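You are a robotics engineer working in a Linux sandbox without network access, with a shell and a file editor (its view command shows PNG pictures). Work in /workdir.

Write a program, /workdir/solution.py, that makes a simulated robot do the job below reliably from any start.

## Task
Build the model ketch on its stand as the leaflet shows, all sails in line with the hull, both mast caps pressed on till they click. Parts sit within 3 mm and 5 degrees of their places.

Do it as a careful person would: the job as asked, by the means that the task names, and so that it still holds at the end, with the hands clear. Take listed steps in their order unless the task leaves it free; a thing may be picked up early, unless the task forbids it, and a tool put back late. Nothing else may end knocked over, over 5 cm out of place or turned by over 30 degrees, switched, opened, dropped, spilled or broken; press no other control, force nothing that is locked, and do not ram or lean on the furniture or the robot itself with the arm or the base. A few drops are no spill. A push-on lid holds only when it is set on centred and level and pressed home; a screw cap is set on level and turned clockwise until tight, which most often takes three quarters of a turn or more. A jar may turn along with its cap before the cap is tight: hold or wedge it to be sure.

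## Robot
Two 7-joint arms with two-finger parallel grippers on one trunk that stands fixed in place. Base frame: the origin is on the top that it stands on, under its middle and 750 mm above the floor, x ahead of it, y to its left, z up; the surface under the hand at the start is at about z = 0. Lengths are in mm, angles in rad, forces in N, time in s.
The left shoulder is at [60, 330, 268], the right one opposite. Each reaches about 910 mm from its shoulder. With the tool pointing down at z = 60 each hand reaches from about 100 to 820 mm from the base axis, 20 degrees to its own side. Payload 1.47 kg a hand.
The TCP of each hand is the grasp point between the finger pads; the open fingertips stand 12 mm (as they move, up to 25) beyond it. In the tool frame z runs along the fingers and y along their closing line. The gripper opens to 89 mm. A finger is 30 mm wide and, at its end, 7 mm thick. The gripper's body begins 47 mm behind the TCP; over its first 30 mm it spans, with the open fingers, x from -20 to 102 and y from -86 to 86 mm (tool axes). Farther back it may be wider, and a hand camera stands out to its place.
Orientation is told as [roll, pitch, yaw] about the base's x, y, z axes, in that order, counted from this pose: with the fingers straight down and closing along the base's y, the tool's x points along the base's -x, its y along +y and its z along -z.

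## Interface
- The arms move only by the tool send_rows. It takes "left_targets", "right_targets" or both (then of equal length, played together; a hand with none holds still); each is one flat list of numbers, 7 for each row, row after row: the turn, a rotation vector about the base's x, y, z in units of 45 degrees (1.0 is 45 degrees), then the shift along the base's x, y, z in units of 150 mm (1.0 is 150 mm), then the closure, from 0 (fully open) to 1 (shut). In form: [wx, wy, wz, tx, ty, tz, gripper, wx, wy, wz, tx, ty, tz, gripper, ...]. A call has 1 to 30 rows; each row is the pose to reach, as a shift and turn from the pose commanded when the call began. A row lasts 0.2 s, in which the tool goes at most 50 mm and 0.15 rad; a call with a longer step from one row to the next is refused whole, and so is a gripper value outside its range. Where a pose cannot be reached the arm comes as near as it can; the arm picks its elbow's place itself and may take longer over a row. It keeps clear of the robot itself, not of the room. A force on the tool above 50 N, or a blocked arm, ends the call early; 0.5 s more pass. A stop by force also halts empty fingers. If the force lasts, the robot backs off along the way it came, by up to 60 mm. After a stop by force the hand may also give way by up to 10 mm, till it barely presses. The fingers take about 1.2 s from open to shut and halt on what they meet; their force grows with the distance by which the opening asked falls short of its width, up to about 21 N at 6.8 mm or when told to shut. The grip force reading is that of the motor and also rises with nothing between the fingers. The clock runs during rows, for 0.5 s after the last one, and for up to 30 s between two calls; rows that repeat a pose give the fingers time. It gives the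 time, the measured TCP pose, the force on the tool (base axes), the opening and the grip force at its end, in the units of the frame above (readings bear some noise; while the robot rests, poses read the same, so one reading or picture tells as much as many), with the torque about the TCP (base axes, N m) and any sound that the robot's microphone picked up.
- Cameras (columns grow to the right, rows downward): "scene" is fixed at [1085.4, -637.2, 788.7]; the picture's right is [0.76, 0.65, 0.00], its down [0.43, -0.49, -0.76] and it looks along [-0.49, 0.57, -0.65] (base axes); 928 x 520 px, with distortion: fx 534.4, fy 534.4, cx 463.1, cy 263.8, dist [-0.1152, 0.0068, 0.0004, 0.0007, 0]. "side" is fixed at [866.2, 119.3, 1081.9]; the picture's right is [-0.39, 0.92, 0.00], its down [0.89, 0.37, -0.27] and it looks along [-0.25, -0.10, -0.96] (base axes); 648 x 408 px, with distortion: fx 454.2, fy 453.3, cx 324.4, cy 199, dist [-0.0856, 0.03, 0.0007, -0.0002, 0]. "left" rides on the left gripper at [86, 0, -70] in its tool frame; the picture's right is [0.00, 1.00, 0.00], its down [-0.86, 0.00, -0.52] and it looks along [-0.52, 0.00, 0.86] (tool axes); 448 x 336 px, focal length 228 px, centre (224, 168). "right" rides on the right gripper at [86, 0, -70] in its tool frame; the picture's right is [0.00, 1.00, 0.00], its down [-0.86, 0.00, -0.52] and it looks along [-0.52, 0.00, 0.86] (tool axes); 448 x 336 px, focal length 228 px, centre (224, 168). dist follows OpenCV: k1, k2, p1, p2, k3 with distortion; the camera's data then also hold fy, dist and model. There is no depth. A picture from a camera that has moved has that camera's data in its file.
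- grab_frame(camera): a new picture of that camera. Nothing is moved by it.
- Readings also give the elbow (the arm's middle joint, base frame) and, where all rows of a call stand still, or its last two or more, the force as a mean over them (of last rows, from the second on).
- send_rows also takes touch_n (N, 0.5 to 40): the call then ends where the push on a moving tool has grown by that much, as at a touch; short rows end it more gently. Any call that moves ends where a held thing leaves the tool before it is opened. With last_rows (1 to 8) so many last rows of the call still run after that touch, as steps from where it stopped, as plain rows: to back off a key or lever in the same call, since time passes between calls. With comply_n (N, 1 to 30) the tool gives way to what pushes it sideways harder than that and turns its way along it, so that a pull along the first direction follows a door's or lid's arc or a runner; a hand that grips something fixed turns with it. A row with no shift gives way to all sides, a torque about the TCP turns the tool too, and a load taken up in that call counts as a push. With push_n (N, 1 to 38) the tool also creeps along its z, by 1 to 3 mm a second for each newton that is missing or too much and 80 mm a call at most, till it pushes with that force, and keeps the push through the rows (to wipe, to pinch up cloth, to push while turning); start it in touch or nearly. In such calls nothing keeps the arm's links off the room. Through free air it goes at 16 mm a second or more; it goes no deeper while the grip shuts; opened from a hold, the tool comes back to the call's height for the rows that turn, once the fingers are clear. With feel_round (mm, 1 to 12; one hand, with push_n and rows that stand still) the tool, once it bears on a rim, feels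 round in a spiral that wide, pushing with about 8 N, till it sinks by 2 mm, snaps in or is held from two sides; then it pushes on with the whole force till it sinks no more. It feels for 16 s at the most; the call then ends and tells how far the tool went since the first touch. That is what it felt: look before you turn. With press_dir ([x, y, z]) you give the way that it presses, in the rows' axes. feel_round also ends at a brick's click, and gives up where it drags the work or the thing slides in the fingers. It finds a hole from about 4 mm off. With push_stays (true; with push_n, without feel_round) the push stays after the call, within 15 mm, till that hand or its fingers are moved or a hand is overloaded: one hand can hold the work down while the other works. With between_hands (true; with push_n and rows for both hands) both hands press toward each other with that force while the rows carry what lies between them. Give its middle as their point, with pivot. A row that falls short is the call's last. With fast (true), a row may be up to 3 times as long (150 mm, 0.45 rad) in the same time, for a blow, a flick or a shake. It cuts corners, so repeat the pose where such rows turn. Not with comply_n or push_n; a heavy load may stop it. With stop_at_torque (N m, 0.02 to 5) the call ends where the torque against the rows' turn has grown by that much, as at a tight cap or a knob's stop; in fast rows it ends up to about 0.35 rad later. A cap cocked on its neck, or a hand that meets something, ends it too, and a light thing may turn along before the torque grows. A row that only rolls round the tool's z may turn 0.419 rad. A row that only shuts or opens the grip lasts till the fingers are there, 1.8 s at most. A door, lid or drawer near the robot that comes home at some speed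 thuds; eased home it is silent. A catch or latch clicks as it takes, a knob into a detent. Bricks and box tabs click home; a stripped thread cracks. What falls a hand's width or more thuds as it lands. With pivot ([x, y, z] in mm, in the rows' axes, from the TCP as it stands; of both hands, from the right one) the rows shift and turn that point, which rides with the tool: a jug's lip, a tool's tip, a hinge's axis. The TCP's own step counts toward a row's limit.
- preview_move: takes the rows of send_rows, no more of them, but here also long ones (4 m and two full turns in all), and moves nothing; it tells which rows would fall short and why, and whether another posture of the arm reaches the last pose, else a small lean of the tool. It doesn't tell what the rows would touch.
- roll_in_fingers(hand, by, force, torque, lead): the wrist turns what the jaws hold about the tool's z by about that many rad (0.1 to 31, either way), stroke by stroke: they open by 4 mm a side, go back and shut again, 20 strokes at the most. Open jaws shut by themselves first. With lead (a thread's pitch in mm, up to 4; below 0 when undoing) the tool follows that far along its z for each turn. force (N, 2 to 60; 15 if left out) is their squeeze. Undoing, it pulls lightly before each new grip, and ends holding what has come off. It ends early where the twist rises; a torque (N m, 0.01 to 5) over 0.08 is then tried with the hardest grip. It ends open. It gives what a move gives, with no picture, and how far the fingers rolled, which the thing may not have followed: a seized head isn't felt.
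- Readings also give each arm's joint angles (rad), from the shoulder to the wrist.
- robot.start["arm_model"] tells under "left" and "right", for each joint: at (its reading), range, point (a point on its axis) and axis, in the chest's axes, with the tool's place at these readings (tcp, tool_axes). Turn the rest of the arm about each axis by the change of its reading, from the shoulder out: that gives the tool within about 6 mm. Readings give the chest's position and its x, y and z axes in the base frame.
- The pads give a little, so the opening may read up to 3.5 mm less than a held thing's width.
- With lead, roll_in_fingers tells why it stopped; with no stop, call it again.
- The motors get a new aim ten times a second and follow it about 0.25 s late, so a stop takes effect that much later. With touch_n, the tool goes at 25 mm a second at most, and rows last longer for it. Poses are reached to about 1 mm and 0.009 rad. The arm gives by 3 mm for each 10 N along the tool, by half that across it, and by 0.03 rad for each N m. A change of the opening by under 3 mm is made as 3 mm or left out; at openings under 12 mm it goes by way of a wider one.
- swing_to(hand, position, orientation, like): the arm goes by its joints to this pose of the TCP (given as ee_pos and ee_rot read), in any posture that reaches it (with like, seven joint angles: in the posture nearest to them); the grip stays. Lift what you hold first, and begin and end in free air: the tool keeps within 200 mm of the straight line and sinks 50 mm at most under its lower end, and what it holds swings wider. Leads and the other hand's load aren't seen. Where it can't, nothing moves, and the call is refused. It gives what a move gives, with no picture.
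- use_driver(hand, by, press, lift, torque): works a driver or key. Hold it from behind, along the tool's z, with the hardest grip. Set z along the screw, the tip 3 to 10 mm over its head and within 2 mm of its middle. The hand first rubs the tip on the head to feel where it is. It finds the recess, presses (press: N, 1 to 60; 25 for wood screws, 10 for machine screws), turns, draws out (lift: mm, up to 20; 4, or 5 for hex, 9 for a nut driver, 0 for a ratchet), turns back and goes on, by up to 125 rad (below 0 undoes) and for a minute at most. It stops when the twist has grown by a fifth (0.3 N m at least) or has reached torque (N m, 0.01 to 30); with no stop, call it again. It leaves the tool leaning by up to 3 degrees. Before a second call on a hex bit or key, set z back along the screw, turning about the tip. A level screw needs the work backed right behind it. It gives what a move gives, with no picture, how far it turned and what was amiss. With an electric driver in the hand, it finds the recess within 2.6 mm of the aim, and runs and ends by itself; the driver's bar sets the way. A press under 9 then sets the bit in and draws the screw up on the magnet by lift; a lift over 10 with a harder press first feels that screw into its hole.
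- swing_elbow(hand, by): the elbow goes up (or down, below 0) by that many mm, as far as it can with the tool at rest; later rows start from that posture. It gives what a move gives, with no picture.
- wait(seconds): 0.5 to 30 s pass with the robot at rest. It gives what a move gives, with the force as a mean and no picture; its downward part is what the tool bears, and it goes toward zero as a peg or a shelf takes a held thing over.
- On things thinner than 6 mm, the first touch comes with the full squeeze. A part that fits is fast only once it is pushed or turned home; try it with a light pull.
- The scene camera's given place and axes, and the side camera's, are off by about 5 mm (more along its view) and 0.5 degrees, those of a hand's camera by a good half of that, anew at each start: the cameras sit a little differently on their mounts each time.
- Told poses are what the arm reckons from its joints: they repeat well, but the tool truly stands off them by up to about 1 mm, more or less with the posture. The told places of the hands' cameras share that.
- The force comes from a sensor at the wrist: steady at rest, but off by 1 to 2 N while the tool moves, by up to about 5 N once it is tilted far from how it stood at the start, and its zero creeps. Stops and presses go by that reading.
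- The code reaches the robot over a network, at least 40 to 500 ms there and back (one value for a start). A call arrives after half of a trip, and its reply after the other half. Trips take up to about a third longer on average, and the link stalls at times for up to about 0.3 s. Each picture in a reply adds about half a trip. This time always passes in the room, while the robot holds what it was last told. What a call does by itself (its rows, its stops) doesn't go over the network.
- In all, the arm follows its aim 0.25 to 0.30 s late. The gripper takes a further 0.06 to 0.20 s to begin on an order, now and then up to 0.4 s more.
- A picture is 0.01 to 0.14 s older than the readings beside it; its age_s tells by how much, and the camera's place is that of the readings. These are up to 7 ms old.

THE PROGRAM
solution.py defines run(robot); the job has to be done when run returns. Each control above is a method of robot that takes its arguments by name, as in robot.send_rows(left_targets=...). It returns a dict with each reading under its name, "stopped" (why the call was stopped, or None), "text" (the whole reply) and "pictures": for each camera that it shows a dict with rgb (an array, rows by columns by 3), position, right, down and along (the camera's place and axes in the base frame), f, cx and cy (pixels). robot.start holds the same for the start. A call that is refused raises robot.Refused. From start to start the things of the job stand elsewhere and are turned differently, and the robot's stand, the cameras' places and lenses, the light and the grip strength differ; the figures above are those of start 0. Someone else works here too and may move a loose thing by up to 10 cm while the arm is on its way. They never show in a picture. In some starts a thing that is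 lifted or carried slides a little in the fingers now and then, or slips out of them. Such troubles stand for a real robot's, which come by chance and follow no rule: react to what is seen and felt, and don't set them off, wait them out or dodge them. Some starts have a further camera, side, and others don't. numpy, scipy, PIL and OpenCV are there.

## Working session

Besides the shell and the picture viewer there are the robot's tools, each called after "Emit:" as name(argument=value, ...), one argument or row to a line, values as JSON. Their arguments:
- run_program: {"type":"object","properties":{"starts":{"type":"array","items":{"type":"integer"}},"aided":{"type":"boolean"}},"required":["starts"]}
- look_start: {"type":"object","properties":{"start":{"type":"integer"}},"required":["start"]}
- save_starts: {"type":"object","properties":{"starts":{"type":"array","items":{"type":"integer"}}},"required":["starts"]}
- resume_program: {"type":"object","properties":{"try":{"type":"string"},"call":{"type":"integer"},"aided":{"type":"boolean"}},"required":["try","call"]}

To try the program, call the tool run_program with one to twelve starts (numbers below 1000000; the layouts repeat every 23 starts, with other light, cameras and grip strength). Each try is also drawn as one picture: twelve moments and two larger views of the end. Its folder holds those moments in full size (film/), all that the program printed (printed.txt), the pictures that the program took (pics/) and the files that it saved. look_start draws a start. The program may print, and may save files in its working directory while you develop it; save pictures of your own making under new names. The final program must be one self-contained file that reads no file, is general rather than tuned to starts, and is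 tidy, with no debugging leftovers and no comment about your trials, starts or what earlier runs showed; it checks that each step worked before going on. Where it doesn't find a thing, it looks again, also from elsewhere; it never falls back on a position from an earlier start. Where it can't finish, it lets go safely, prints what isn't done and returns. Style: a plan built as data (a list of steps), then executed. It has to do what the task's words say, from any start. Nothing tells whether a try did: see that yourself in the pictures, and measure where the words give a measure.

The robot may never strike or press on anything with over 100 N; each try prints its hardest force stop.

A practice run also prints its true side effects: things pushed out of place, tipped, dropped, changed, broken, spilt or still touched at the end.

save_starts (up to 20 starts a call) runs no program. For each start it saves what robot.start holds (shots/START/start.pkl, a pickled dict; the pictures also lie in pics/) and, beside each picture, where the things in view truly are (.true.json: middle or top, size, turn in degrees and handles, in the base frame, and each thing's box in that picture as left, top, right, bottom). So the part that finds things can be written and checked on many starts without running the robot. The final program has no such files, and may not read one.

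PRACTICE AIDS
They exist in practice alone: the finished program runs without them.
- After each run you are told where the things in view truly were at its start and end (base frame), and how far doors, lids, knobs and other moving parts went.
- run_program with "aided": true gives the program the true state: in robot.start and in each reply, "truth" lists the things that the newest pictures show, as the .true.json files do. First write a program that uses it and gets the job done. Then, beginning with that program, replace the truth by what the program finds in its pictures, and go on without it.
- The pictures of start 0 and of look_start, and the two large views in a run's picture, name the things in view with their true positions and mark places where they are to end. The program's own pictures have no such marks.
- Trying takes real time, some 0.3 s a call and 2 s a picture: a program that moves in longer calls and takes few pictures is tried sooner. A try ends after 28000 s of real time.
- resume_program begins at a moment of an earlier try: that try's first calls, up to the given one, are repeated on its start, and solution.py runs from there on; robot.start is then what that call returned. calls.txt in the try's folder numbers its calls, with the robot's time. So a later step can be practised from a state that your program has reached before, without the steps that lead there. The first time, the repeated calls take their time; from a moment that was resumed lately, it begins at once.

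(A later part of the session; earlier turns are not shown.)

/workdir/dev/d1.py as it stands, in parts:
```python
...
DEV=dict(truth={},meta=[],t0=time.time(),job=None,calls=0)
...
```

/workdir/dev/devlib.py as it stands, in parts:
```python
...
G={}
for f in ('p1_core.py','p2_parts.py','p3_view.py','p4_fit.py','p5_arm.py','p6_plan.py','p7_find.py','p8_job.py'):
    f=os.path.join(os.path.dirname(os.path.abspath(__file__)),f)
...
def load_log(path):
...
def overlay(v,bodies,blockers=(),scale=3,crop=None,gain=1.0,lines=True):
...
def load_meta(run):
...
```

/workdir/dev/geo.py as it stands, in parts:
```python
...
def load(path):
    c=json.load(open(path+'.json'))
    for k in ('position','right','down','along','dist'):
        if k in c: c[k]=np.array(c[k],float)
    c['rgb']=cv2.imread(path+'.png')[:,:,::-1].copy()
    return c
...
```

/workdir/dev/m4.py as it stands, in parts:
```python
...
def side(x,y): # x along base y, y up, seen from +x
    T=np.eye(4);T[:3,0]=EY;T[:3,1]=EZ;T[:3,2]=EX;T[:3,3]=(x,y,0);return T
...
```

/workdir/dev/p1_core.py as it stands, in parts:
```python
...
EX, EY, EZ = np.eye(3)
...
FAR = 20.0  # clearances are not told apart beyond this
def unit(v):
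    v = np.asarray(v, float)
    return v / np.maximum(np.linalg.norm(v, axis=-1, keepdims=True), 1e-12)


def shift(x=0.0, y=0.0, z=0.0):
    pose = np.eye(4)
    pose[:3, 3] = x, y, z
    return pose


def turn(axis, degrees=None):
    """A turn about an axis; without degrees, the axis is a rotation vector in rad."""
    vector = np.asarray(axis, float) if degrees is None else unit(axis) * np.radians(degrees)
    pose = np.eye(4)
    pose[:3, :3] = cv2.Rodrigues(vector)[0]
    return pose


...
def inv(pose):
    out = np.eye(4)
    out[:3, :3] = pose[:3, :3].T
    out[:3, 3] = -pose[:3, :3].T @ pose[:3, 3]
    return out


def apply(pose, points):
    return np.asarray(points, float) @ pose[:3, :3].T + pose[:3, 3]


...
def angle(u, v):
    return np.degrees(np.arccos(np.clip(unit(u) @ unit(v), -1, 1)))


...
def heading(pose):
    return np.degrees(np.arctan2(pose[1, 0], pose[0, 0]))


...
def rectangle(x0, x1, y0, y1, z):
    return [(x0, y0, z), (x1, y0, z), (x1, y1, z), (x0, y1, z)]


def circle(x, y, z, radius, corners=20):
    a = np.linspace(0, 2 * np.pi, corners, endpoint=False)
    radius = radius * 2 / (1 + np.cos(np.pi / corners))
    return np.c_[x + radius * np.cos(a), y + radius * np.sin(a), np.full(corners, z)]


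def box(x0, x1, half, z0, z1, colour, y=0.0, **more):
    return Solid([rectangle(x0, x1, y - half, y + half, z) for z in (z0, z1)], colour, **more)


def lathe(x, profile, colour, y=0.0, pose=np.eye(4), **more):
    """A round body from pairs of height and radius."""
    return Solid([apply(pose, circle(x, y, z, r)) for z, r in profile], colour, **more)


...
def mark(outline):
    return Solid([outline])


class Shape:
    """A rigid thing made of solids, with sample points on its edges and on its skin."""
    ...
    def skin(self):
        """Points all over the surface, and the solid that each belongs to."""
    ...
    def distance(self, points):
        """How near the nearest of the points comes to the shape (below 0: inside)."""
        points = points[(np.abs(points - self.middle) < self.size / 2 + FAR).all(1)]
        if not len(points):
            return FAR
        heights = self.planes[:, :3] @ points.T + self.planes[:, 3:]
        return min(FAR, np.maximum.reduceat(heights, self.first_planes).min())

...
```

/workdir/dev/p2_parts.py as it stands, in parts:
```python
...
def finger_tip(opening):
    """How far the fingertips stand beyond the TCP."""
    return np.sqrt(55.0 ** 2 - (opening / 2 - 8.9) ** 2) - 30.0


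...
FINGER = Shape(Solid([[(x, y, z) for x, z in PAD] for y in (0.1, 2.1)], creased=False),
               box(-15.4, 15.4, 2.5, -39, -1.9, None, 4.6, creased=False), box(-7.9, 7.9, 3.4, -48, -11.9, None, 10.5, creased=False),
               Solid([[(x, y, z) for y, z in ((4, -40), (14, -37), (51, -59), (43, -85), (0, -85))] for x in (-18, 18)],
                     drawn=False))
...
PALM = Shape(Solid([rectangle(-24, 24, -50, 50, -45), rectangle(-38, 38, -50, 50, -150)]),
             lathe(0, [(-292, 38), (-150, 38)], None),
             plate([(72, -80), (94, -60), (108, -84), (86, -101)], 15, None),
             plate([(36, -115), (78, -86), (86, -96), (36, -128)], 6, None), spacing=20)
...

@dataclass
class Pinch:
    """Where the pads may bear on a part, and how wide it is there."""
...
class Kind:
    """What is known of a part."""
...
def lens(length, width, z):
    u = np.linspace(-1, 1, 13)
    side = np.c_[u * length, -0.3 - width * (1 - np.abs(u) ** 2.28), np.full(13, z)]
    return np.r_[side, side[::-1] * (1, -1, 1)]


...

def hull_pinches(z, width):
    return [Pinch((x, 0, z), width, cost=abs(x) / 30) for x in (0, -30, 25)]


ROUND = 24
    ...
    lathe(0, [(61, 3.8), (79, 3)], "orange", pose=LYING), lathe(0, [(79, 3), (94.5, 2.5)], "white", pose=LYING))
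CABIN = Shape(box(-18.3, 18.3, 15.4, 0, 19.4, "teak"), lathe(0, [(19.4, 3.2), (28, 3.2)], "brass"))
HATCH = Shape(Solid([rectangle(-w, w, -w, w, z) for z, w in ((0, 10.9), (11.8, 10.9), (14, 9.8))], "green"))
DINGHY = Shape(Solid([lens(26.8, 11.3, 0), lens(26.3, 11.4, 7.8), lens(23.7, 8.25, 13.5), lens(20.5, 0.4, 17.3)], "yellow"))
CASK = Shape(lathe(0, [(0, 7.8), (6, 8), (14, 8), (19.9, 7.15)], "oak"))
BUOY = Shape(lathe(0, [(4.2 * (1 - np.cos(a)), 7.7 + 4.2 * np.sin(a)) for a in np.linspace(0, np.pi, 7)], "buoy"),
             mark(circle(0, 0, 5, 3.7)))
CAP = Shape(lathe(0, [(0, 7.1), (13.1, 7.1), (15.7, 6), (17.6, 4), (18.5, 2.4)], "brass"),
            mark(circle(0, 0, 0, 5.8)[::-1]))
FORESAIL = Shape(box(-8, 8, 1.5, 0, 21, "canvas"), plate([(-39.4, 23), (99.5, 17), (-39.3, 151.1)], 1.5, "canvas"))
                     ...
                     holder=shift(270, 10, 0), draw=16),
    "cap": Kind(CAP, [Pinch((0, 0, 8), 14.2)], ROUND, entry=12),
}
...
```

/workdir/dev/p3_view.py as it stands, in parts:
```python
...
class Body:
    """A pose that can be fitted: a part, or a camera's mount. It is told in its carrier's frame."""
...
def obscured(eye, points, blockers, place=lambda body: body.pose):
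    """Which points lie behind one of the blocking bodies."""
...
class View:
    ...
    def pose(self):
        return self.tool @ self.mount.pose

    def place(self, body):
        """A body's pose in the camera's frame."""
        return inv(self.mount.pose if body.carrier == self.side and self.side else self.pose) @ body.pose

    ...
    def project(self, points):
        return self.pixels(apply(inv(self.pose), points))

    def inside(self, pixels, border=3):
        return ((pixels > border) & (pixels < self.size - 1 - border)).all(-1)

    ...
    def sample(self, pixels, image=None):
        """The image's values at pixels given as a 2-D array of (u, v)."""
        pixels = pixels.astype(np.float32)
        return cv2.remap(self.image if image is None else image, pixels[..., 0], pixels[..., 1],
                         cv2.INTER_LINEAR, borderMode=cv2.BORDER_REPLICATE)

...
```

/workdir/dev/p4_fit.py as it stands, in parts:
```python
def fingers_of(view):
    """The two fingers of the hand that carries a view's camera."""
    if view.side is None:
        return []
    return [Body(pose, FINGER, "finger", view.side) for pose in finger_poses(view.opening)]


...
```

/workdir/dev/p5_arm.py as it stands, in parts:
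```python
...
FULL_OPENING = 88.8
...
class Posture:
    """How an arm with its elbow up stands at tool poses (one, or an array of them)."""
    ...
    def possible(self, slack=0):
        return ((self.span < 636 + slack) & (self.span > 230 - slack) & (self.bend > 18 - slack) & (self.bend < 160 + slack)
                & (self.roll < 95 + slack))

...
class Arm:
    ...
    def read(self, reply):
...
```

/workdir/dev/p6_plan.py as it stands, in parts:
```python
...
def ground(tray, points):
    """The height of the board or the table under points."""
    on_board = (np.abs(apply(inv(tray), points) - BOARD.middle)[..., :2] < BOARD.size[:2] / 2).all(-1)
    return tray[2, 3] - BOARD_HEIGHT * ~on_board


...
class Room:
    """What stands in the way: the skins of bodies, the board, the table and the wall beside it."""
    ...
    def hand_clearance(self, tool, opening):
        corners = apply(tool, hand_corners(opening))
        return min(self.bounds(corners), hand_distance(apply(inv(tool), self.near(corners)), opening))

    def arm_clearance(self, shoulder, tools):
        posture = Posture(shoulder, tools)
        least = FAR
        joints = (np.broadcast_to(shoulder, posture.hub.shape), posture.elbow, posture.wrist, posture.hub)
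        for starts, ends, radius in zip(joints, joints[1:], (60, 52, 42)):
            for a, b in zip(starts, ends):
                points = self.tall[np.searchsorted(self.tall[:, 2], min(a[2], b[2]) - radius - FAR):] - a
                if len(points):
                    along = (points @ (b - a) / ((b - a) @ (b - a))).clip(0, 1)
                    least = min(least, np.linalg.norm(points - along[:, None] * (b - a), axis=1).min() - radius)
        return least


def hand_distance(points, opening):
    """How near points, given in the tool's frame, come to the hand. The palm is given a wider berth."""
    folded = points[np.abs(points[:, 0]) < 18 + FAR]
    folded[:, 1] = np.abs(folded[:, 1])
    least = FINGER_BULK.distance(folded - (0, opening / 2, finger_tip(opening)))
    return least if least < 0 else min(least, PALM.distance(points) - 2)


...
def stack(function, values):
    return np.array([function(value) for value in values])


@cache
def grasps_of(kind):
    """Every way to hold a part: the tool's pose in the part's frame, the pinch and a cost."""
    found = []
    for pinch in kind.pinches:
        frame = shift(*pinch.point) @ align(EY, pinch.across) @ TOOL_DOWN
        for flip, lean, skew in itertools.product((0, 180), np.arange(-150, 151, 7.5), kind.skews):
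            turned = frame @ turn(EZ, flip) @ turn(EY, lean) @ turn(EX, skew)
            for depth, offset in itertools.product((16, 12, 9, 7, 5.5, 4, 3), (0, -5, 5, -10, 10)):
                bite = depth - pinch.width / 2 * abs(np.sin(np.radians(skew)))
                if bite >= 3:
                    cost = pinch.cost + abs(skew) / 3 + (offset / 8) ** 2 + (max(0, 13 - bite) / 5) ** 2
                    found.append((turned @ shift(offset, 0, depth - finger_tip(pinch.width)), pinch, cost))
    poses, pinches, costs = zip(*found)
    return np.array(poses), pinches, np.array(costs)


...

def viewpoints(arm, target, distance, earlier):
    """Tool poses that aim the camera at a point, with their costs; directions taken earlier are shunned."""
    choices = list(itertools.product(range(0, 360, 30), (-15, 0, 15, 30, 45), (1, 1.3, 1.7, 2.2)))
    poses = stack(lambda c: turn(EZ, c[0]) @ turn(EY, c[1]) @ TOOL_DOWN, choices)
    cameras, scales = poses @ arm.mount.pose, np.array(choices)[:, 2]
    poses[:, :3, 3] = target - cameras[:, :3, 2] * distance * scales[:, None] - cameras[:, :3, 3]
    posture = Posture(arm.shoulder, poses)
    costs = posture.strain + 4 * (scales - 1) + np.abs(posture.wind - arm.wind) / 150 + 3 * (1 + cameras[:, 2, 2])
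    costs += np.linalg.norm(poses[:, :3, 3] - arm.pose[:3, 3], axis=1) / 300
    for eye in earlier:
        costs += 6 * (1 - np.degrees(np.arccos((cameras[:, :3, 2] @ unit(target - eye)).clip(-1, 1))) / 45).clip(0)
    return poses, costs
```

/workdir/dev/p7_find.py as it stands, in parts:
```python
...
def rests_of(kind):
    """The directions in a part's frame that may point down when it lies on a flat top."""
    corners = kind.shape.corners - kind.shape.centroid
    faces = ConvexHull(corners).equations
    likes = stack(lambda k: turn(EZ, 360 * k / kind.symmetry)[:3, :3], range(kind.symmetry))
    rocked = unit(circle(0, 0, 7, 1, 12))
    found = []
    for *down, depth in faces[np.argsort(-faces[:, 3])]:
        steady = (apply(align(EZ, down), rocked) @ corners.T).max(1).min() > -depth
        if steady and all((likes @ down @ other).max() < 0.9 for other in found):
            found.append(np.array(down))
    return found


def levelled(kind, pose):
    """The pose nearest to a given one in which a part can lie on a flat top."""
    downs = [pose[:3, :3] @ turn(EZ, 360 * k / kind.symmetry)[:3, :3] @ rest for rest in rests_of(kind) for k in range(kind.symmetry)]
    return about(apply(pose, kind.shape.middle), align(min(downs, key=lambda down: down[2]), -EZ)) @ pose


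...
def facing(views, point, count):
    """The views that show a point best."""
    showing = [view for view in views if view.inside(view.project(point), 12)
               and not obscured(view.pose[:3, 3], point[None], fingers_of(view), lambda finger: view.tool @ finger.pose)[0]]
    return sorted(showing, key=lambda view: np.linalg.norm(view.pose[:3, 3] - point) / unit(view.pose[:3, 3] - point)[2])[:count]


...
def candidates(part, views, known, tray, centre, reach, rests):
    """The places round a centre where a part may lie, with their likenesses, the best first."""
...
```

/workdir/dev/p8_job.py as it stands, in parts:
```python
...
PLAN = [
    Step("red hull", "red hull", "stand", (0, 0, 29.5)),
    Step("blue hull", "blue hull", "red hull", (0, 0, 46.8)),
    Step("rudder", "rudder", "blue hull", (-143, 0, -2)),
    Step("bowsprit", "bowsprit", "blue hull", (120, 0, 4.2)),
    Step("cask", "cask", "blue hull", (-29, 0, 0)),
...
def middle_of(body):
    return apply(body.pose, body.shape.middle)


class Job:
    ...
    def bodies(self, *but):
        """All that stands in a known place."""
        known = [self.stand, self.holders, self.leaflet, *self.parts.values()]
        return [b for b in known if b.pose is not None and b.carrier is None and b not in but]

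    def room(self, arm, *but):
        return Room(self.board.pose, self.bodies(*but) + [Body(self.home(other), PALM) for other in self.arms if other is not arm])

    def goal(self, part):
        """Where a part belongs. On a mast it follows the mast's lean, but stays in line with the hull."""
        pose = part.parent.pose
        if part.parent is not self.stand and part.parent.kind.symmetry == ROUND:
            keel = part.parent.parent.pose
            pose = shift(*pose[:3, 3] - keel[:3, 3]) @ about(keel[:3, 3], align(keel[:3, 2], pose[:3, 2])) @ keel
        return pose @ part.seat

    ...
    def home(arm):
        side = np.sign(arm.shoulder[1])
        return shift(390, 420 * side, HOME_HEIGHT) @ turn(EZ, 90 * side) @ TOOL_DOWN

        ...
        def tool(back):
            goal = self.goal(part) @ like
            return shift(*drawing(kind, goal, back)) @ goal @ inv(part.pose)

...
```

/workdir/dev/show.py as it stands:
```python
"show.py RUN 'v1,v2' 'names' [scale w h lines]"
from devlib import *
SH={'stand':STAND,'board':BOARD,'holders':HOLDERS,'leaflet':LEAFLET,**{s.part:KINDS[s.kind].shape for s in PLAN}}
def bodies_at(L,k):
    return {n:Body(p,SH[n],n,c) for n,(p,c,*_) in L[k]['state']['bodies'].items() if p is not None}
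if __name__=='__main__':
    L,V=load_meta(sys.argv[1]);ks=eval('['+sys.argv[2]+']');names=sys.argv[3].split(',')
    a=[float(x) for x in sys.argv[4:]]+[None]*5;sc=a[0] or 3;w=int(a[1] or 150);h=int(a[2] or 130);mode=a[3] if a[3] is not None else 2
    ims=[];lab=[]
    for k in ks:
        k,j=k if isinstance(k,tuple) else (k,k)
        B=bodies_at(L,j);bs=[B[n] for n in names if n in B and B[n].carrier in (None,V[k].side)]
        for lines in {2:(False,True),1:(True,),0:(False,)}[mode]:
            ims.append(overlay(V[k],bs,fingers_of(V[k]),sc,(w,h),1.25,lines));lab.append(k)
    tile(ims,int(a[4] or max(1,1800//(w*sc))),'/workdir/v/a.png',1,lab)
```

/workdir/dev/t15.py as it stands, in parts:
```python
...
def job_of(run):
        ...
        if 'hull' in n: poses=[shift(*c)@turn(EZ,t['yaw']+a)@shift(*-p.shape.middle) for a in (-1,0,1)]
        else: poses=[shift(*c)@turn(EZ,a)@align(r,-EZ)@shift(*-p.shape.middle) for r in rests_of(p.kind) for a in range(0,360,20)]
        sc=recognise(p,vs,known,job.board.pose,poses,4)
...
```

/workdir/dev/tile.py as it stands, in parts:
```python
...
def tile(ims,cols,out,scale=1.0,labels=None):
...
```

```bash
cd /workdir/dev; cat > t19.py <<'E'
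from t15 import *
ims=[];lab=[]
P=pickle.load(open('poses.pkl','rb'))
for s in (5,3,10,19):
    job=job_of('025_start%d'%s)
    for n in ('red hull','blue hull','dinghy','hatch','lifebuoy','main cap'): job.parts[n].pose=P[s,n]
    if s==5:
        c=np.array(DEV['truth']['deck cabin']['centre']);print(apply(inv(job.board.pose),c));b=Body(P[5,'cabin'],CABIN)
        for v in job.views:
            if v.inside(v.project(c)): ims.append(overlay(v,[b],(),3,(70,70),1.1,False));lab.append('cab')
        continue
    p=job.parts['mizzen cap']
    g=candidates(p,job.views,job.bodies(),job.board.pose,job.board.pose@shift(0,-70),(560,220),[r for r in rests_of(p.kind) if r[2]<.9])
    for a,p.pose in g[:3]:
        print(s,round(a,2),apply(inv(job.board.pose),middle_of(p)))
        ims.append(overlay(facing(job.views,middle_of(p),1)[0],[p],(),3,(70,70),1.1,True));lab.append('%d %.2f'%(s,a))
tile(ims,6,'/workdir/v/a.png',1,lab)
E
python t19.py
```

```text
[-455.6   -55.75    4.  ]
3 0.43 [302.48 -73.57   7.09]
3 0.33 [  99.92 -206.16    9.16]
3 0.03 [ 451.03 -168.41   -3.09]
10 0.47 [-128.91  -85.74    7.28]
10 0.32 [143.1  -79.44   9.2 ]
10 0.09 [444.26  81.48  -3.94]
19 0.48 [ 183.61 -158.5     7.19]
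19 0.34 [  12.84 -168.56    9.  ]
19 0.07 [ 435.14 -249.4    -3.96]
```

View /workdir/v/a.png

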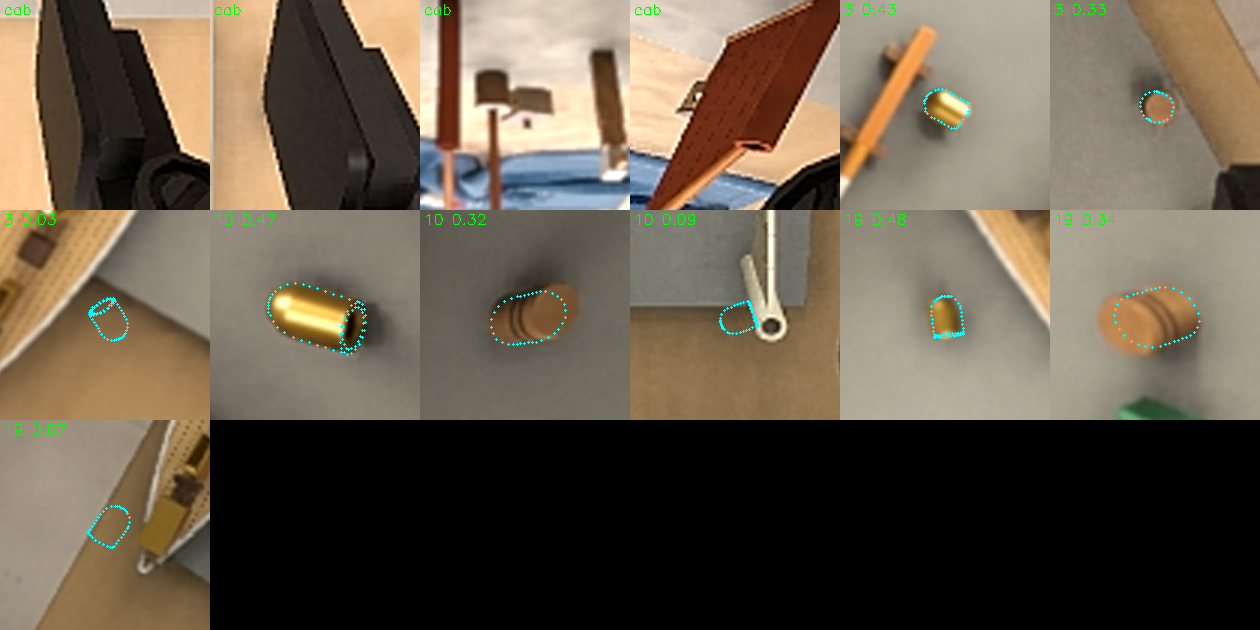

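```bash
cd /workdir/dev; python - <<'E'
from devlib import *
L,V,M=load_log('../runs/007_start7/log.pkl')
print([(k,e['tag']) for k,e in enumerate(L)])
E
```

```text
[(0, 'shut'), (1, 'shut'), (2, 'red hull pre'), (3, 'red hull grip'), (4, 'red hull lift'), (5, 'red hull'), (6, 'red hull'), (7, 'red hull after'), (8, 'rudder pre'), (9, 'rudder grip'), (10, 'rudder lift'), (11, 'rudder'), (12, 'rudder'), (13, 'rudder after'), (14, 'cabin pre'), (15, 'cabin grip'), (16, 'cabin lift'), (17, 'cabin'), (18, 'cabin'), (19, 'cabin after'), (20, 'blue hull pre'), (21, 'blue hull grip'), (22, 'blue hull lift'), (23, 'blue hull'), (24, 'blue hull'), (25, 'blue hull after'), (26, 'dinghy pre'), (27, 'dinghy grip'), (28, 'dinghy lift'), (29, 'dinghy'), (30, 'dinghy'), (31, 'dinghy after'), (32, 'foresail pre'), (33, 'foresail grip'), (34, 'foresail lift'), (35, 'foresail'), (36, 'foresail'), (37, 'foresail after')]
```

```bash
cd /workdir/dev; python - <<'E'
from t15 import *
L,V,M=load_log('../runs/007_start7/log.pkl')
ims=[cv2.resize(V[k].rgb[88:248,124:324,::-1],None,fx=1.5,fy=1.5,interpolation=cv2.INTER_CUBIC) for k in (17,18,29,30)]
P=pickle.load(open('poses.pkl','rb'))
job=job_of('025_start6');b=Body(P[6,'cask'],CASK)
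for v in job.views:
    if v.inside(v.project(middle_of(b))): ims.append(overlay(v,[b],(),6,(50,40),1.0,False))
tile(ims,4,'/workdir/v/a.png')
E
```

```text
(no output)
```

View /workdir/v/a.png

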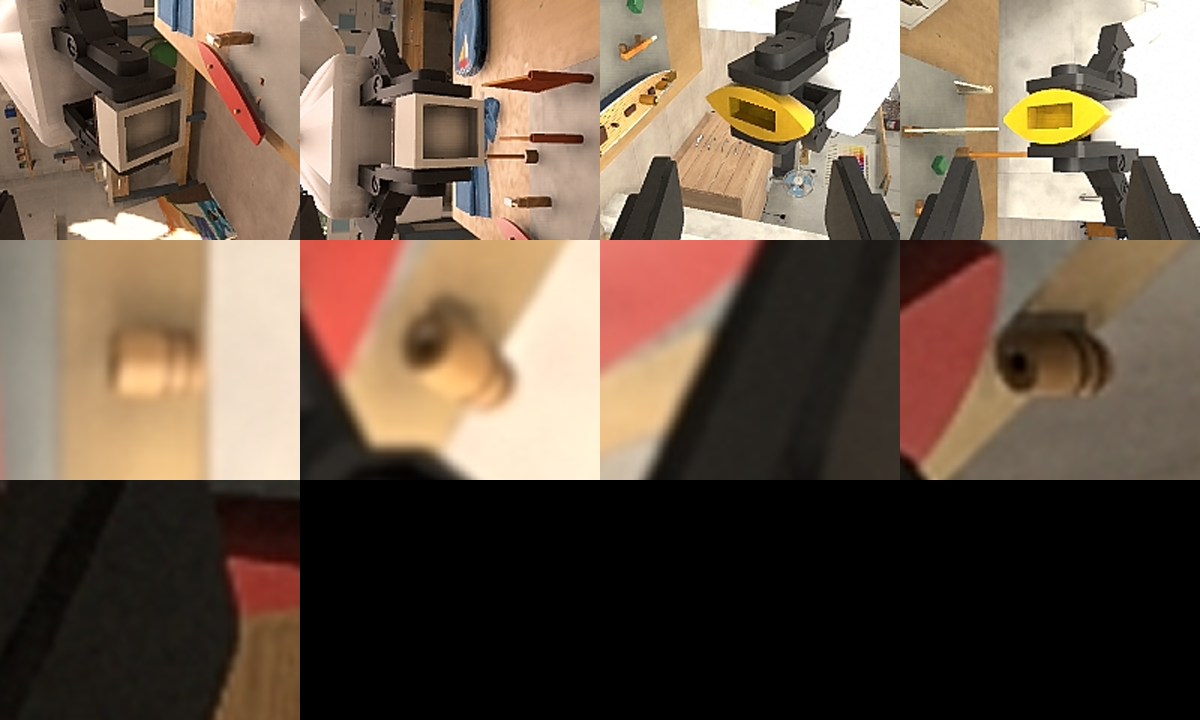

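```bash
cd /workdir/dev; python - <<'E'
from t15 import *
from show import bodies_at
L,V=load_meta('023')
z=np.arange(0,21,.5);n=0
for k,v in enumerate(V):
    B=bodies_at(L,k)
    if 'cask' not in B or B['cask'].carrier: continue
    c=B['cask'];e=apply(inv(c.pose),v.pose[:3,3]);d=np.linalg.norm(e)
    if d<200 and 25<angle(e,EZ) and v.inside(v.project(middle_of(c))):
        u=unit(e*(1,1,0));pts=apply(c.pose,u*8+z[:,None]*EZ)
        if obscured(v.pose[:3,3],pts,[b for b in B.values() if b is not c and not b.carrier]+[Body(v.tool@f.pose,FINGER) for f in fingers_of(v)]).any(): continue
        print(k,int(d),int(angle(e,EZ)),' '.join('%d'%x for x in v.sample(v.project(pts)[None],v.rgb.astype(np.float32))[0,:,0]));n+=1
        if n>7: break
print(z)
E
```

```text
6 160 25 47 45 44 43 43 43 44 45 45 45 46 47 49 50 52 53 53 54 56 57 58 59 58 55 51 48 46 46 46 48 51 53 53 51 50 49 50 56 62 66 67 66
[ 0.   0.5  1.   1.5  2.   2.5  3.   3.5  4.   4.5  5.   5.5  6.   6.5  7.   7.5  8.   8.5  9.   9.5 10.  10.5 11.  11.5 12.  12.5 13.  13.5 14.  14.5 15.  15.5 16.
 16.5 17.  17.5 18.  18.5 19.  19.5 20.  20.5]
```

```bash
cd /workdir/dev; cp -r /workdir/dev /workdir/dev_bak1; python - <<'E'
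s=open('p2_parts.py').read()
s=s.replace('''CABIN = Shape(box(-18.3, 18.3, 15.4, 0, 19.4, "teak"), lathe(0, [(19.4, 3.2), (28, 3.2)], "brass"))''',
'''CABIN = Shape(box(-18.3, 18.3, 15.4, 0, 19.4, "teak"), lathe(0, [(19.4, 3.2), (28, 3.2)], "brass"), hollow(14.8, 11.8))''')
s=s.replace('''(14, 9.8))], "green"))''','''(14, 9.8))], "green"), hollow(7.8, 7.8))''')
s=s.replace('''lens(20.5, 0.4, 17.3)], "yellow"))''','''lens(20.5, 0.4, 17.3)], "yellow"),
               hollow(12.8, 5.8))''')
s=s.replace('''(19.9, 7.15)], "oak"))''','''(19.9, 7.15)], "oak"), mark(circle(0, 0, 0, 3.7)[::-1]))''')
s=s.replace('''def hull_pinches(''','''def hollow(x, y):
    return mark(rectangle(-x, x, -y, y, 0)[::-1])


def hull_pinches(''')
s=s.replace('''CAP = Shape(lathe(0, [(0, 7.1), (13.1, 7.1), (15.7, 6), (17.6, 4), (18.5, 2.4)], "brass"),
            mark(circle(0, 0, 0, 5.8)[::-1]))''','''DOME, DOME_RADIUS = (0, 0, 11.5), 7.45
CAP = Shape(lathe(0, [(0, DOME_RADIUS), *[(DOME[2] + DOME_RADIUS * np.sin(a), DOME_RADIUS * np.cos(a)) for a in np.radians((0, 27, 54, 78))]], "brass"),
            mark(circle(0, 0, 0, 5.8)[::-1]))''')
s=s.replace('''"cap": Kind(CAP, [Pinch((0, 0, 8), 14.2)], ROUND, entry=12),''','''"cap": Kind(CAP, [Pinch((0, 0, 7), 15.1)], ROUND, entry=12),''')
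open('p2_parts.py','w').write(s)

s=open('p6_plan.py').read()
s=s.replace('''                points = self.tall[np.searchsorted(self.tall[:, 2], min(a[2], b[2]) - radius - FAR):] - a
                if len(points):
                    along = (points @ (b - a) / ((b - a) @ (b - a))).clip(0, 1)
                    least = min(least, np.linalg.norm(points - along[:, None] * (b - a), axis=1).min() - radius)
        return least
''','''                least = min(least, self.line_clearance(a, b, radius))
        return least

    def line_clearance(self, a, b, radius):
        """How near tall things come to a rod between two points."""
        points = self.tall[np.searchsorted(self.tall[:, 2], min(a[2], b[2]) - radius - FAR):] - a
        along = (points @ (b - a) / ((b - a) @ (b - a))).clip(0, 1)
        return np.linalg.norm(points - along[:, None] * (b - a), axis=1).min(initial=FAR + radius) - radius
''')
a=s.index('@dataclass\nclass Transfer');b=s.index('def viewpoints(')
s=s[:a]+'''@cache
def fits_hand(kind, g):
    """Whether only the pads touch a part in one of its grasps."""
    grasps, pinches, _ = grasps_of(kind)
    return hand_distance(apply(inv(grasps[g]), kind.shape.skin[0]), pinches[g].width + 6) >= 1


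class Station:
    """One end of a transfer: what it costs an arm to hold a part at a pose, with each grasp and each like turn.

    travel: the shift that takes the part out of that place. spares: how much wider than the part the jaws may open, and the cost.
    """

    def __init__(self, arm, room, kind, pose, travel, spares):
        self.arm, self.room, self.kind, self.pose, self.travel, self.spares = arm, room, kind, pose, travel, spares
        self.grasps, pinches, _ = grasps_of(kind)
        self.widths = widths = np.array([pinch.width for pinch in pinches])
        self.turns = likes_of(kind)
        self.costs = np.full((len(widths), len(self.turns)), np.inf)
        self.openings = {}
        tips = np.stack([np.c_[np.full(len(widths), x), y * widths / 2, finger_tip(widths)] for x in (-15.5, 15.5) for y in (-1, 1)], 1)
        for k, like in enumerate(self.turns):
            tools = pose @ like @ self.grasps
            tilt = np.degrees(np.arccos(-tools[:, 2, 2].clip(-1, 1)))
            good = np.flatnonzero(tilt < 70)
            corners = tips[good] @ tools[good, :3, :3].transpose(0, 2, 1) + tools[good, None, :3, 3]
            height = (corners[..., 2] - ground(room.tray, corners)).min(1)
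            good = good[height >= 0.8]
            drawn = tools[good]
            drawn[:, :3, 3] += travel
            strain = np.maximum(Posture(arm.shoulder, tools[good]).strain, Posture(arm.shoulder, drawn).strain)
            self.costs[good, k] = strain + (tilt[good] / 35) ** 2

    def examine(self, g, k):
        """Adds to a cost what it lacks for want of room. Tells whether that was still to do."""
        if (g, k) in self.openings:
            return False
        tool, width = self.pose @ self.turns[k] @ self.grasps[g], self.widths[g]
        backs = [tool @ shift(z=-back) for back in (0, 15, 35, BACK_OFF)]
        draws = [shift(*self.travel * s) @ tool for s in np.linspace(0, 1, int(np.linalg.norm(self.travel) / 20) + 2)[1:]]
        draws.append(shift(z=10) @ draws[-1])
        extra, self.openings[g, k] = np.inf, None
        for spare, cost in self.spares:
            opening, least = min(FULL_OPENING, max(14, width + spare)), FAR
            for pose, jaws in [(tool, width), *[(p, opening) for p in backs], *[(p, width) for p in draws]]:
                least = min(least, self.room.hand_clearance(pose, jaws))
                if least < 0.8:
                    break
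            if least >= 0.8 and cost + (max(0, 4 - least) / 2.2) ** 2 < extra:
                extra, self.openings[g, k] = cost + (max(0, 4 - least) / 2.2) ** 2, opening
        if extra < np.inf:
            poses = np.array(backs + draws)
            links = self.room.arm_clearance(self.arm.shoulder, poses)
            extra += ((FAR - links) / 15) ** 2 if links > 0 and Posture(self.arm.shoulder, poses).possible().all() else np.inf
            camera = draws[-1] @ self.arm.mount.pose
            extra += 2 * (self.room.line_clearance(camera[:3, 3], apply(camera, 70 * EZ), 12) < 0)
        self.costs[g, k] += extra
        return True


BACK_OFF = 60.0
WALL = 740.0
TAKING, LEAVING = ((18, 0), (9, 1)), ((9, 0),)


@dataclass
class Transfer:
    """How one arm takes a part from where it is to where it is to go."""
    arm: Arm
    pinch: Pinch
    grasp: np.ndarray  # the tool in the part's frame
    first: np.ndarray  # the like pose of the part that is taken as its own, from its present one
    last: np.ndarray  # the like pose that it is brought to, from the goal
    opening: float
    cost: float


def drawing(kind, pose, distance):
    """The shift that takes a part at a pose out of its seat."""
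    return -pose[:3, :3] @ kind.way * distance


def plan_transfer(takes, leaves, limit):
    """The cheapest way to bring a part from one place to another, given as a station for each arm; None if all cost too much."""
    best = None
    for take, leave in zip(takes, leaves):
        grasps, pinches, costs = grasps_of(take.kind)
        totals = costs + take.costs.min(1) + leave.costs.min(1)
        while totals.min() < limit:
            g = totals.argmin()
            i, j = take.costs[g].argmin(), leave.costs[g].argmin()
            if not fits_hand(take.kind, g):
                totals[g] = np.inf
            elif take.examine(g, i) or leave.examine(g, j):
                totals[g] = costs[g] + take.costs[g].min() + leave.costs[g].min()
            else:
                limit = totals[g]
                best = Transfer(take.arm, pinches[g], grasps[g], take.turns[i], leave.turns[j], take.openings[g, i], limit)
    return best


'''+s[b:]
s=s.replace('''@cache
def grasps_of(kind):''','''@cache
def likes_of(kind):
    """The turns that leave a part the same."""
    return stack(lambda k: turn(EZ, 360 * k / kind.symmetry), range(kind.symmetry))


@cache
def grasps_of(kind):''')
open('p6_plan.py','w').write(s)
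s=open('p7_find.py').read()
s=s.replace("    likes = stack(lambda k: turn(EZ, 360 * k / kind.symmetry)[:3, :3], range(kind.symmetry))\n","    likes = likes_of(kind)[:, :3, :3]\n")
s=s.replace("downs = [pose[:3, :3] @ turn(EZ, 360 * k / kind.symmetry)[:3, :3] @ rest for rest in rests_of(kind) for k in range(kind.symmetry)]","downs = [(pose @ like)[:3, :3] @ rest for rest in rests_of(kind) for like in likes_of(kind)]")
open('p7_find.py','w').write(s)
E
cat > t20.py <<'E'
"offline: direct transfer costs in the foreseen room, with found poses"
from t15 import *
P=pickle.load(open('poses.pkl','rb'))
def stations(job,part,bodies,pose,travel,spares):
    return [Station(a,Room(job.board.pose,bodies+[Body(job.home(o),PALM) for o in job.arms if o is not a]),part.kind,pose,travel,spares) for a in job.arms]
if __name__=='__main__':
  for s in map(int,sys.argv[1:]):
    job=job_of('025_start%d'%s);t0=time.time();row=[]
    for (k,n),p in P.items():
        if k==s: job.parts[n].pose=p
    for st in PLAN[:-1]:
        p=job.parts[st.part];g=job.goal(p);b=job.bodies(p)
        T=stations(job,p,b,p.pose,EZ*(p.kind.draw+20),TAKING);Lv=stations(job,p,b,g,drawing(p.kind,g,p.kind.entry+3),LEAVING)
        tr=plan_transfer(T,Lv,25)
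        if tr: row.append('%s:%s%.0f'%(p.name[:4],tr.arm.side[0].upper(),tr.cost))
        else:
            a,b=plan_transfer(T,T,25),plan_transfer(Lv,Lv,40)
            row.append('%s:XX(%s,%s)'%(p.name[:4],a and '%.0f'%a.cost,b and '%.0f'%b.cost))
        p.pose=g
    print(s,job.stand.pose[:2,3].round(),*row,'%.0fs'%(time.time()-t0),flush=True)
E
export OMP_NUM_THREADS=1; (python t20.py 0 1 2 3 5 6 & python t20.py 8 10 11 12 15 19; wait)
```

```text
0 [499. -65.] red :R0 blue:L0 rudd:R4 bows:L7 cask:R1 hatc:R3 ding:XX(7,4) cabi:XX(4,1) life:R8 shor:R0 long:L0 smal:R0 larg:R3 tops:L1 fore:L0 main:R16 18s
1 [550. -65.] red :R0 blue:L0 rudd:R4 bows:L7 cask:R1 hatc:XX(None,3) ding:XX(None,4) cabi:R10 life:R8 shor:R0 long:L0 smal:R0 larg:L3 tops:L1 fore:L0 main:L16 15s
8 [ 451. -116.] red :R0 blue:L7 rudd:R4 bows:L7 cask:R4 hatc:XX(None,3) ding:L4 cabi:R2 life:R7 shor:R0 long:L0 smal:R0 larg:R3 tops:L1 fore:R0 main:R13 35s
10 [599. -65.] red :R4 blue:XX(None,0) rudd:R4 bows:L7 cask:L2 hatc:XX(None,3) ding:XX(None,4) cabi:R3 life:XX(None,7) shor:R0 long:L0 smal:R0 larg:L3 tops:L2 fore:L0 main:L15 24s
2 [ 500. -165.] red :R0 blue:L1 rudd:R4 bows:L7 cask:R1 hatc:R3 ding:XX(7,4) cabi:XX(6,1) life:XX(None,7) shor:R0 long:L0 smal:R0 larg:R3 tops:R1 fore:R0 main:L12 31s
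11 [ 550. -164.] red :R0 blue:L2 rudd:R4 bows:L7 cask:R1 hatc:XX(None,3) ding:XX(None,4) cabi:R2 life:XX(None,7) shor:R0 long:L0 smal:R0 larg:R3 tops:R1 fore:R0 main:XX(6,2) 26s
3 [ 550. -164.] red :R0 blue:L3 rudd:R4 bows:L7 cask:R3 hatc:XX(None,3) ding:R8 cabi:R2 life:XX(None,7) shor:R0 long:L0 smal:R0 larg:R3 tops:R1 fore:R0 main:L15 22s
5 [ 650. -115.] red :XX(None,0) blue:XX(None,0) rudd:R8 bows:XX(10,8) cask:XX(None,1) hatc:R7 ding:R4 cabi:R2 life:XX(None,7) shor:R0 long:L1 smal:R0 larg:R4 tops:L5 fore:L0 main:XX(None,3) 23s
12 [500. -65.] red :R0 blue:L0 rudd:R4 bows:L7 cask:R1 hatc:XX(None,3) ding:XX(9,4) cabi:XX(5,1) life:XX(None,7) shor:R0 long:L0 smal:R0 larg:R3 tops:L1 fore:L0 main:L13 30s
6 [ 450. -114.] red :R0 blue:L0 rudd:R4 bows:L7 cask:XX(3,1) hatc:L3 ding:R6 cabi:XX(None,1) life:XX(None,7) shor:R0 long:L0 smal:R0 larg:R3 tops:R1 fore:R0 main:L13 26s
15 [ 551. -164.] red :R0 blue:XX(8,0) rudd:R4 bows:L7 cask:R1 hatc:R13 ding:XX(None,4) cabi:R1 life:XX(None,7) shor:R0 long:L0 smal:R0 larg:R3 tops:R1 fore:R0 main:XX(None,2) 25s
19 [551. -65.] red :R0 blue:L5 rudd:R4 bows:L7 cask:XX(9,1) hatc:XX(None,3) ding:R4 cabi:R3 life:XX(None,7) shor:R0 long:L0 smal:R0 larg:L3 tops:L1 fore:L0 main:L4 25s
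```

```bash
cd /workdir/dev; sed -i 's/for r in rests_of(p.kind) for a in range(0,360,20)\]/for r in rests_of(p.kind) if r[2]<-.99 or p.kind.symmetry==ROUND and r[2]<.9 for a in range(0,360,20)]/' t15.py; python t15.py | head -12; export OMP_NUM_THREADS=1; (python t20.py 0 1 2 3 5 6 & python t20.py 8 10 11 12 15 19; wait)
```

```text
0 red  0.86/2 blue 0.57/1 cask 0.66/0 hatc 0.60/0 ding 0.71/1 cabi 0.41/1 life 0.57/0 main 0.46/1
1 red  0.86/1 blue 0.58/1 cask 0.67/1 hatc 0.55/0 ding 0.63/0 cabi 0.57/1 life 0.55/1 main 0.43/1
2 red  0.74/1 blue 0.56/1 cask 0.63/1 hatc 0.52/0 ding 0.68/1 cabi 0.58/1 life 0.38/0 main 0.39/2
3 red  0.85/1 blue 0.55/1 cask 0.54/0 hatc 0.64/1 ding 0.76/1 cabi 0.46/1 life 0.56/1 main 0.48/1
5 red  0.84/3 blue 0.52/1 cask 0.56/1 hatc 0.56/0 ding 0.62/1 cabi 0.28/1 life 0.44/0 main 0.58/0
6 red  0.79/2 blue 0.52/1 cask 0.37/0 hatc 0.61/2 ding 0.58/2 cabi 0.36/2 life 0.52/1 main 0.46/1
8 red  0.84/2 blue 0.53/1 cask 0.64/0 hatc 0.61/0 ding 0.66/1 cabi 0.51/1 life 0.44/1 main 0.57/1
10 red  0.86/2 blue 0.53/1 cask 0.61/0 hatc 0.54/1 ding 0.42/3 cabi 0.50/1 life 0.54/0 main 0.44/3
11 red  0.82/2 blue 0.59/1 cask 0.64/1 hatc 0.57/0 ding 0.66/1 cabi 0.46/1 life 0.29/1 main 0.51/2
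12 red  0.87/1 blue 0.58/1 cask 0.65/0 hatc 0.66/0 ding 0.66/1 cabi 0.55/0 life 0.47/1 main 0.57/1
15 red  0.85/2 blue 0.48/2 cask 0.56/0 hatc 0.49/1 ding 0.69/1 cabi 0.49/1 life 0.50/1 main 0.36/3
19 red  0.87/1 blue 0.56/1 cask 0.55/1 hatc 0.52/0 ding 0.70/1 cabi 0.35/1 life 0.48/1 main 0.40/3
0 [499. -65.] red :R0 blue:L0 rudd:R4 bows:L7 cask:R1 hatc:R3 ding:XX(7,4) cabi:XX(4,1) life:R8 shor:R0 long:L0 smal:R0 larg:R3 tops:L1 fore:L0 main:R16 19s
1 [550. -65.] red :R0 blue:L0 rudd:R4 bows:L7 cask:R1 hatc:L5 ding:XX(None,4) cabi:R10 life:R8 shor:R0 long:L0 smal:R0 larg:L3 tops:L1 fore:L0 main:L15 14s
8 [ 451. -116.] red :R0 blue:L7 rudd:R4 bows:L7 cask:R4 hatc:L9 ding:L4 cabi:R2 life:R7 shor:R0 long:L0 smal:R0 larg:R3 tops:L1 fore:R0 main:R12 36s
2 [ 500. -165.] red :R0 blue:L1 rudd:R4 bows:L7 cask:R1 hatc:R3 ding:XX(7,4) cabi:XX(6,1) life:R7 shor:R0 long:L0 smal:R0 larg:R3 tops:R1 fore:R0 main:L12 19s
10 [599. -65.] red :R4 blue:XX(None,0) rudd:R4 bows:L7 cask:L2 hatc:R4 ding:XX(None,4) cabi:R3 life:XX(None,7) shor:R0 long:L0 smal:R0 larg:L3 tops:L2 fore:L0 main:L13 23s
3 [ 550. -164.] red :R0 blue:L3 rudd:R4 bows:L7 cask:R3 hatc:R3 ding:R8 cabi:R2 life:R8 shor:R0 long:L0 smal:R0 larg:R3 tops:R1 fore:R0 main:L15 9s
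11 [ 550. -164.] red :R0 blue:L2 rudd:R4 bows:L7 cask:R1 hatc:L3 ding:XX(None,4) cabi:R2 life:XX(None,7) shor:R0 long:L0 smal:R0 larg:R3 tops:R1 fore:R0 main:XX(5,2) 24s
12 [500. -65.] red :R0 blue:L0 rudd:R4 bows:L7 cask:R1 hatc:R3 ding:XX(9,4) cabi:XX(5,1) life:R8 shor:R0 long:L0 smal:R0 larg:R3 tops:L1 fore:L0 main:L13 15s
5 [ 650. -115.] red :XX(None,0) blue:XX(None,0) rudd:R8 bows:XX(10,8) cask:XX(None,1) hatc:R7 ding:R4 cabi:R2 life:XX(None,7) shor:R0 long:L1 smal:R0 larg:R4 tops:L5 fore:L0 main:XX(15,3) 49s
15 [ 551. -164.] red :R0 blue:XX(8,0) rudd:R4 bows:L7 cask:R1 hatc:R13 ding:XX(None,4) cabi:R1 life:R7 shor:R0 long:L0 smal:R0 larg:R3 tops:R1 fore:R0 main:XX(None,2) 13s
19 [551. -65.] red :R0 blue:L5 rudd:R4 bows:L7 cask:R2 hatc:R6 ding:R4 cabi:R3 life:XX(None,7) shor:R0 long:L0 smal:R0 larg:L3 tops:L1 fore:L0 main:L4 22s
6 [ 450. -114.] red :R0 blue:L0 rudd:R4 bows:L7 cask:XX(3,1) hatc:L3 ding:R6 cabi:R6 life:XX(None,7) shor:R0 long:L0 smal:R0 larg:R3 tops:R1 fore:R0 main:L12 26sException ignored on flushing sys.stdout:
BrokenPipeError: [Errno 32] Broken pipe
```

```bash
cd /workdir/dev; cat > t21.py <<'E'
from t20 import *
for s,n in eval(sys.argv[1]):
    job=job_of('025_start%d'%s)
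    for (k,m),p in P.items():
        if k==s: job.parts[m].pose=p
    p=job.parts[n];c=middle_of(p);b=job.bodies(p)
    T=stations(job,p,b,p.pose,EZ*(p.kind.draw+20),TAKING);reach=[int(np.isfinite(t.costs.min(1)).sum()) for t in T];tr=plan_transfer(T,T,60)
    near=sorted((round(o.shape.distance(apply(inv(o.pose)@p.pose,p.shape.skin[0]))),o.name) for o in b)[:2]
    print(s,n,c.round(),'tray',apply(inv(job.board.pose),c).round(),'hd %.0f tilt %.0f'%(heading(p.pose),angle(p.pose[:3,2],EZ)),'dist',[int(np.linalg.norm((c-a.shoulder)[:2])) for a in job.arms],'reach',reach,near,tr and '%.1f'%(tr.cost))
E
python t21.py "[(1,'dinghy'),(10,'dinghy'),(11,'dinghy'),(15,'dinghy'),(5,'lifebuoy'),(6,'lifebuoy'),(10,'lifebuoy'),(11,'lifebuoy'),(19,'lifebuoy'),(5,'blue hull'),(10,'blue hull'),(5,'red hull'),(5,'cask'),(15,'main cap'),(5,'bowsprit')]"
```

```text
1 dinghy [780. -77.  14.] tray [ -12. -230.    3.] hd 98 tilt 39 dist [827, 762] reach [32, 20] [(20, 'blue hull'), (20, 'bowsprit')] None
10 dinghy [ 618. -213.   19.] tray [-148.  -19.    8.] hd -39 tilt 0 dist [778, 570] reach [4, 98] [(20, 'blue hull'), (20, 'bowsprit')] 4.2
11 dinghy [ 784. -158.   14.] tray [   5. -233.    3.] hd -127 tilt 26 dist [872, 743] reach [0, 60] [(20, 'blue hull'), (20, 'bowsprit')] None
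15 dinghy [ 584. -304.   18.] tray [-140.  -33.    7.] hd -38 tilt 0 dist [822, 524] reach [0, 50] [(20, 'blue hull'), (20, 'bowsprit')] 4.8
5 lifebuoy [856. -77.  15.] tray [  38. -206.    4.] hd -0 tilt 0 dist [893, 835] reach [0, 0] [(20, 'blue hull'), (20, 'bowsprit')] None
6 lifebuoy [ 482. -263.   15.] tray [-149.  -31.    4.] hd -40 tilt 0 dist [727, 426] reach [0, 10] [(20, 'blue hull'), (20, 'bowsprit')] 8.1
10 lifebuoy [ 753. -100.   15.] tray [ -36. -154.    4.] hd 20 tilt 0 dist [815, 730] reach [0, 0] [(20, 'blue hull'), (20, 'bowsprit')] None
11 lifebuoy [785. -61.   4.] tray [ 103. -234.   -7.] hd -20 tilt 0 dist [823, 772] reach [0, 0] [(20, 'blue hull'), (20, 'bowsprit')] None
19 lifebuoy [597.  67.  14.] tray [132. -46.   3.] hd -20 tilt 0 dist [597, 667] reach [0, 0] [(20, 'blue hull'), (20, 'bowsprit')] None
5 blue hull [823. 118.  34.] tray [ 234. -173.   23.] hd 90 tilt 0 dist [791, 884] reach [22, 0] [(20, 'bowsprit'), (20, 'cabin')] None
10 blue hull [807. 276.  35.] tray [ 340. -209.   24.] hd -95 tilt 0 dist [749, 961] reach [48, 0] [(20, 'bowsprit'), (20, 'cabin')] None
5 red hull [ 825. -328.   25.] tray [-213. -175.   14.] hd 90 tilt 0 dist [1009, 765] reach [0, 12] [(20, 'blue hull'), (20, 'bowsprit')] None
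5 cask [671.  39.  20.] tray [155. -21.   9.] hd -100 tilt 0 dist [676, 714] reach [1098, 1076] [(20, 'blue hull'), (20, 'bowsprit')] 1.7
15 main cap [787. -96.   8.] tray [  68. -236.   -3.] hd -6 tilt 90 dist [842, 763] reach [0, 60] [(20, 'blue hull'), (20, 'bowsprit')] None
5 bowsprit [750. 209.  25.] tray [ 324. -100.   14.] hd 90 tilt 0 dist [700, 875] reach [400, 0] [(0, 'holders'), (20, 'blue hull')] 9.6
```

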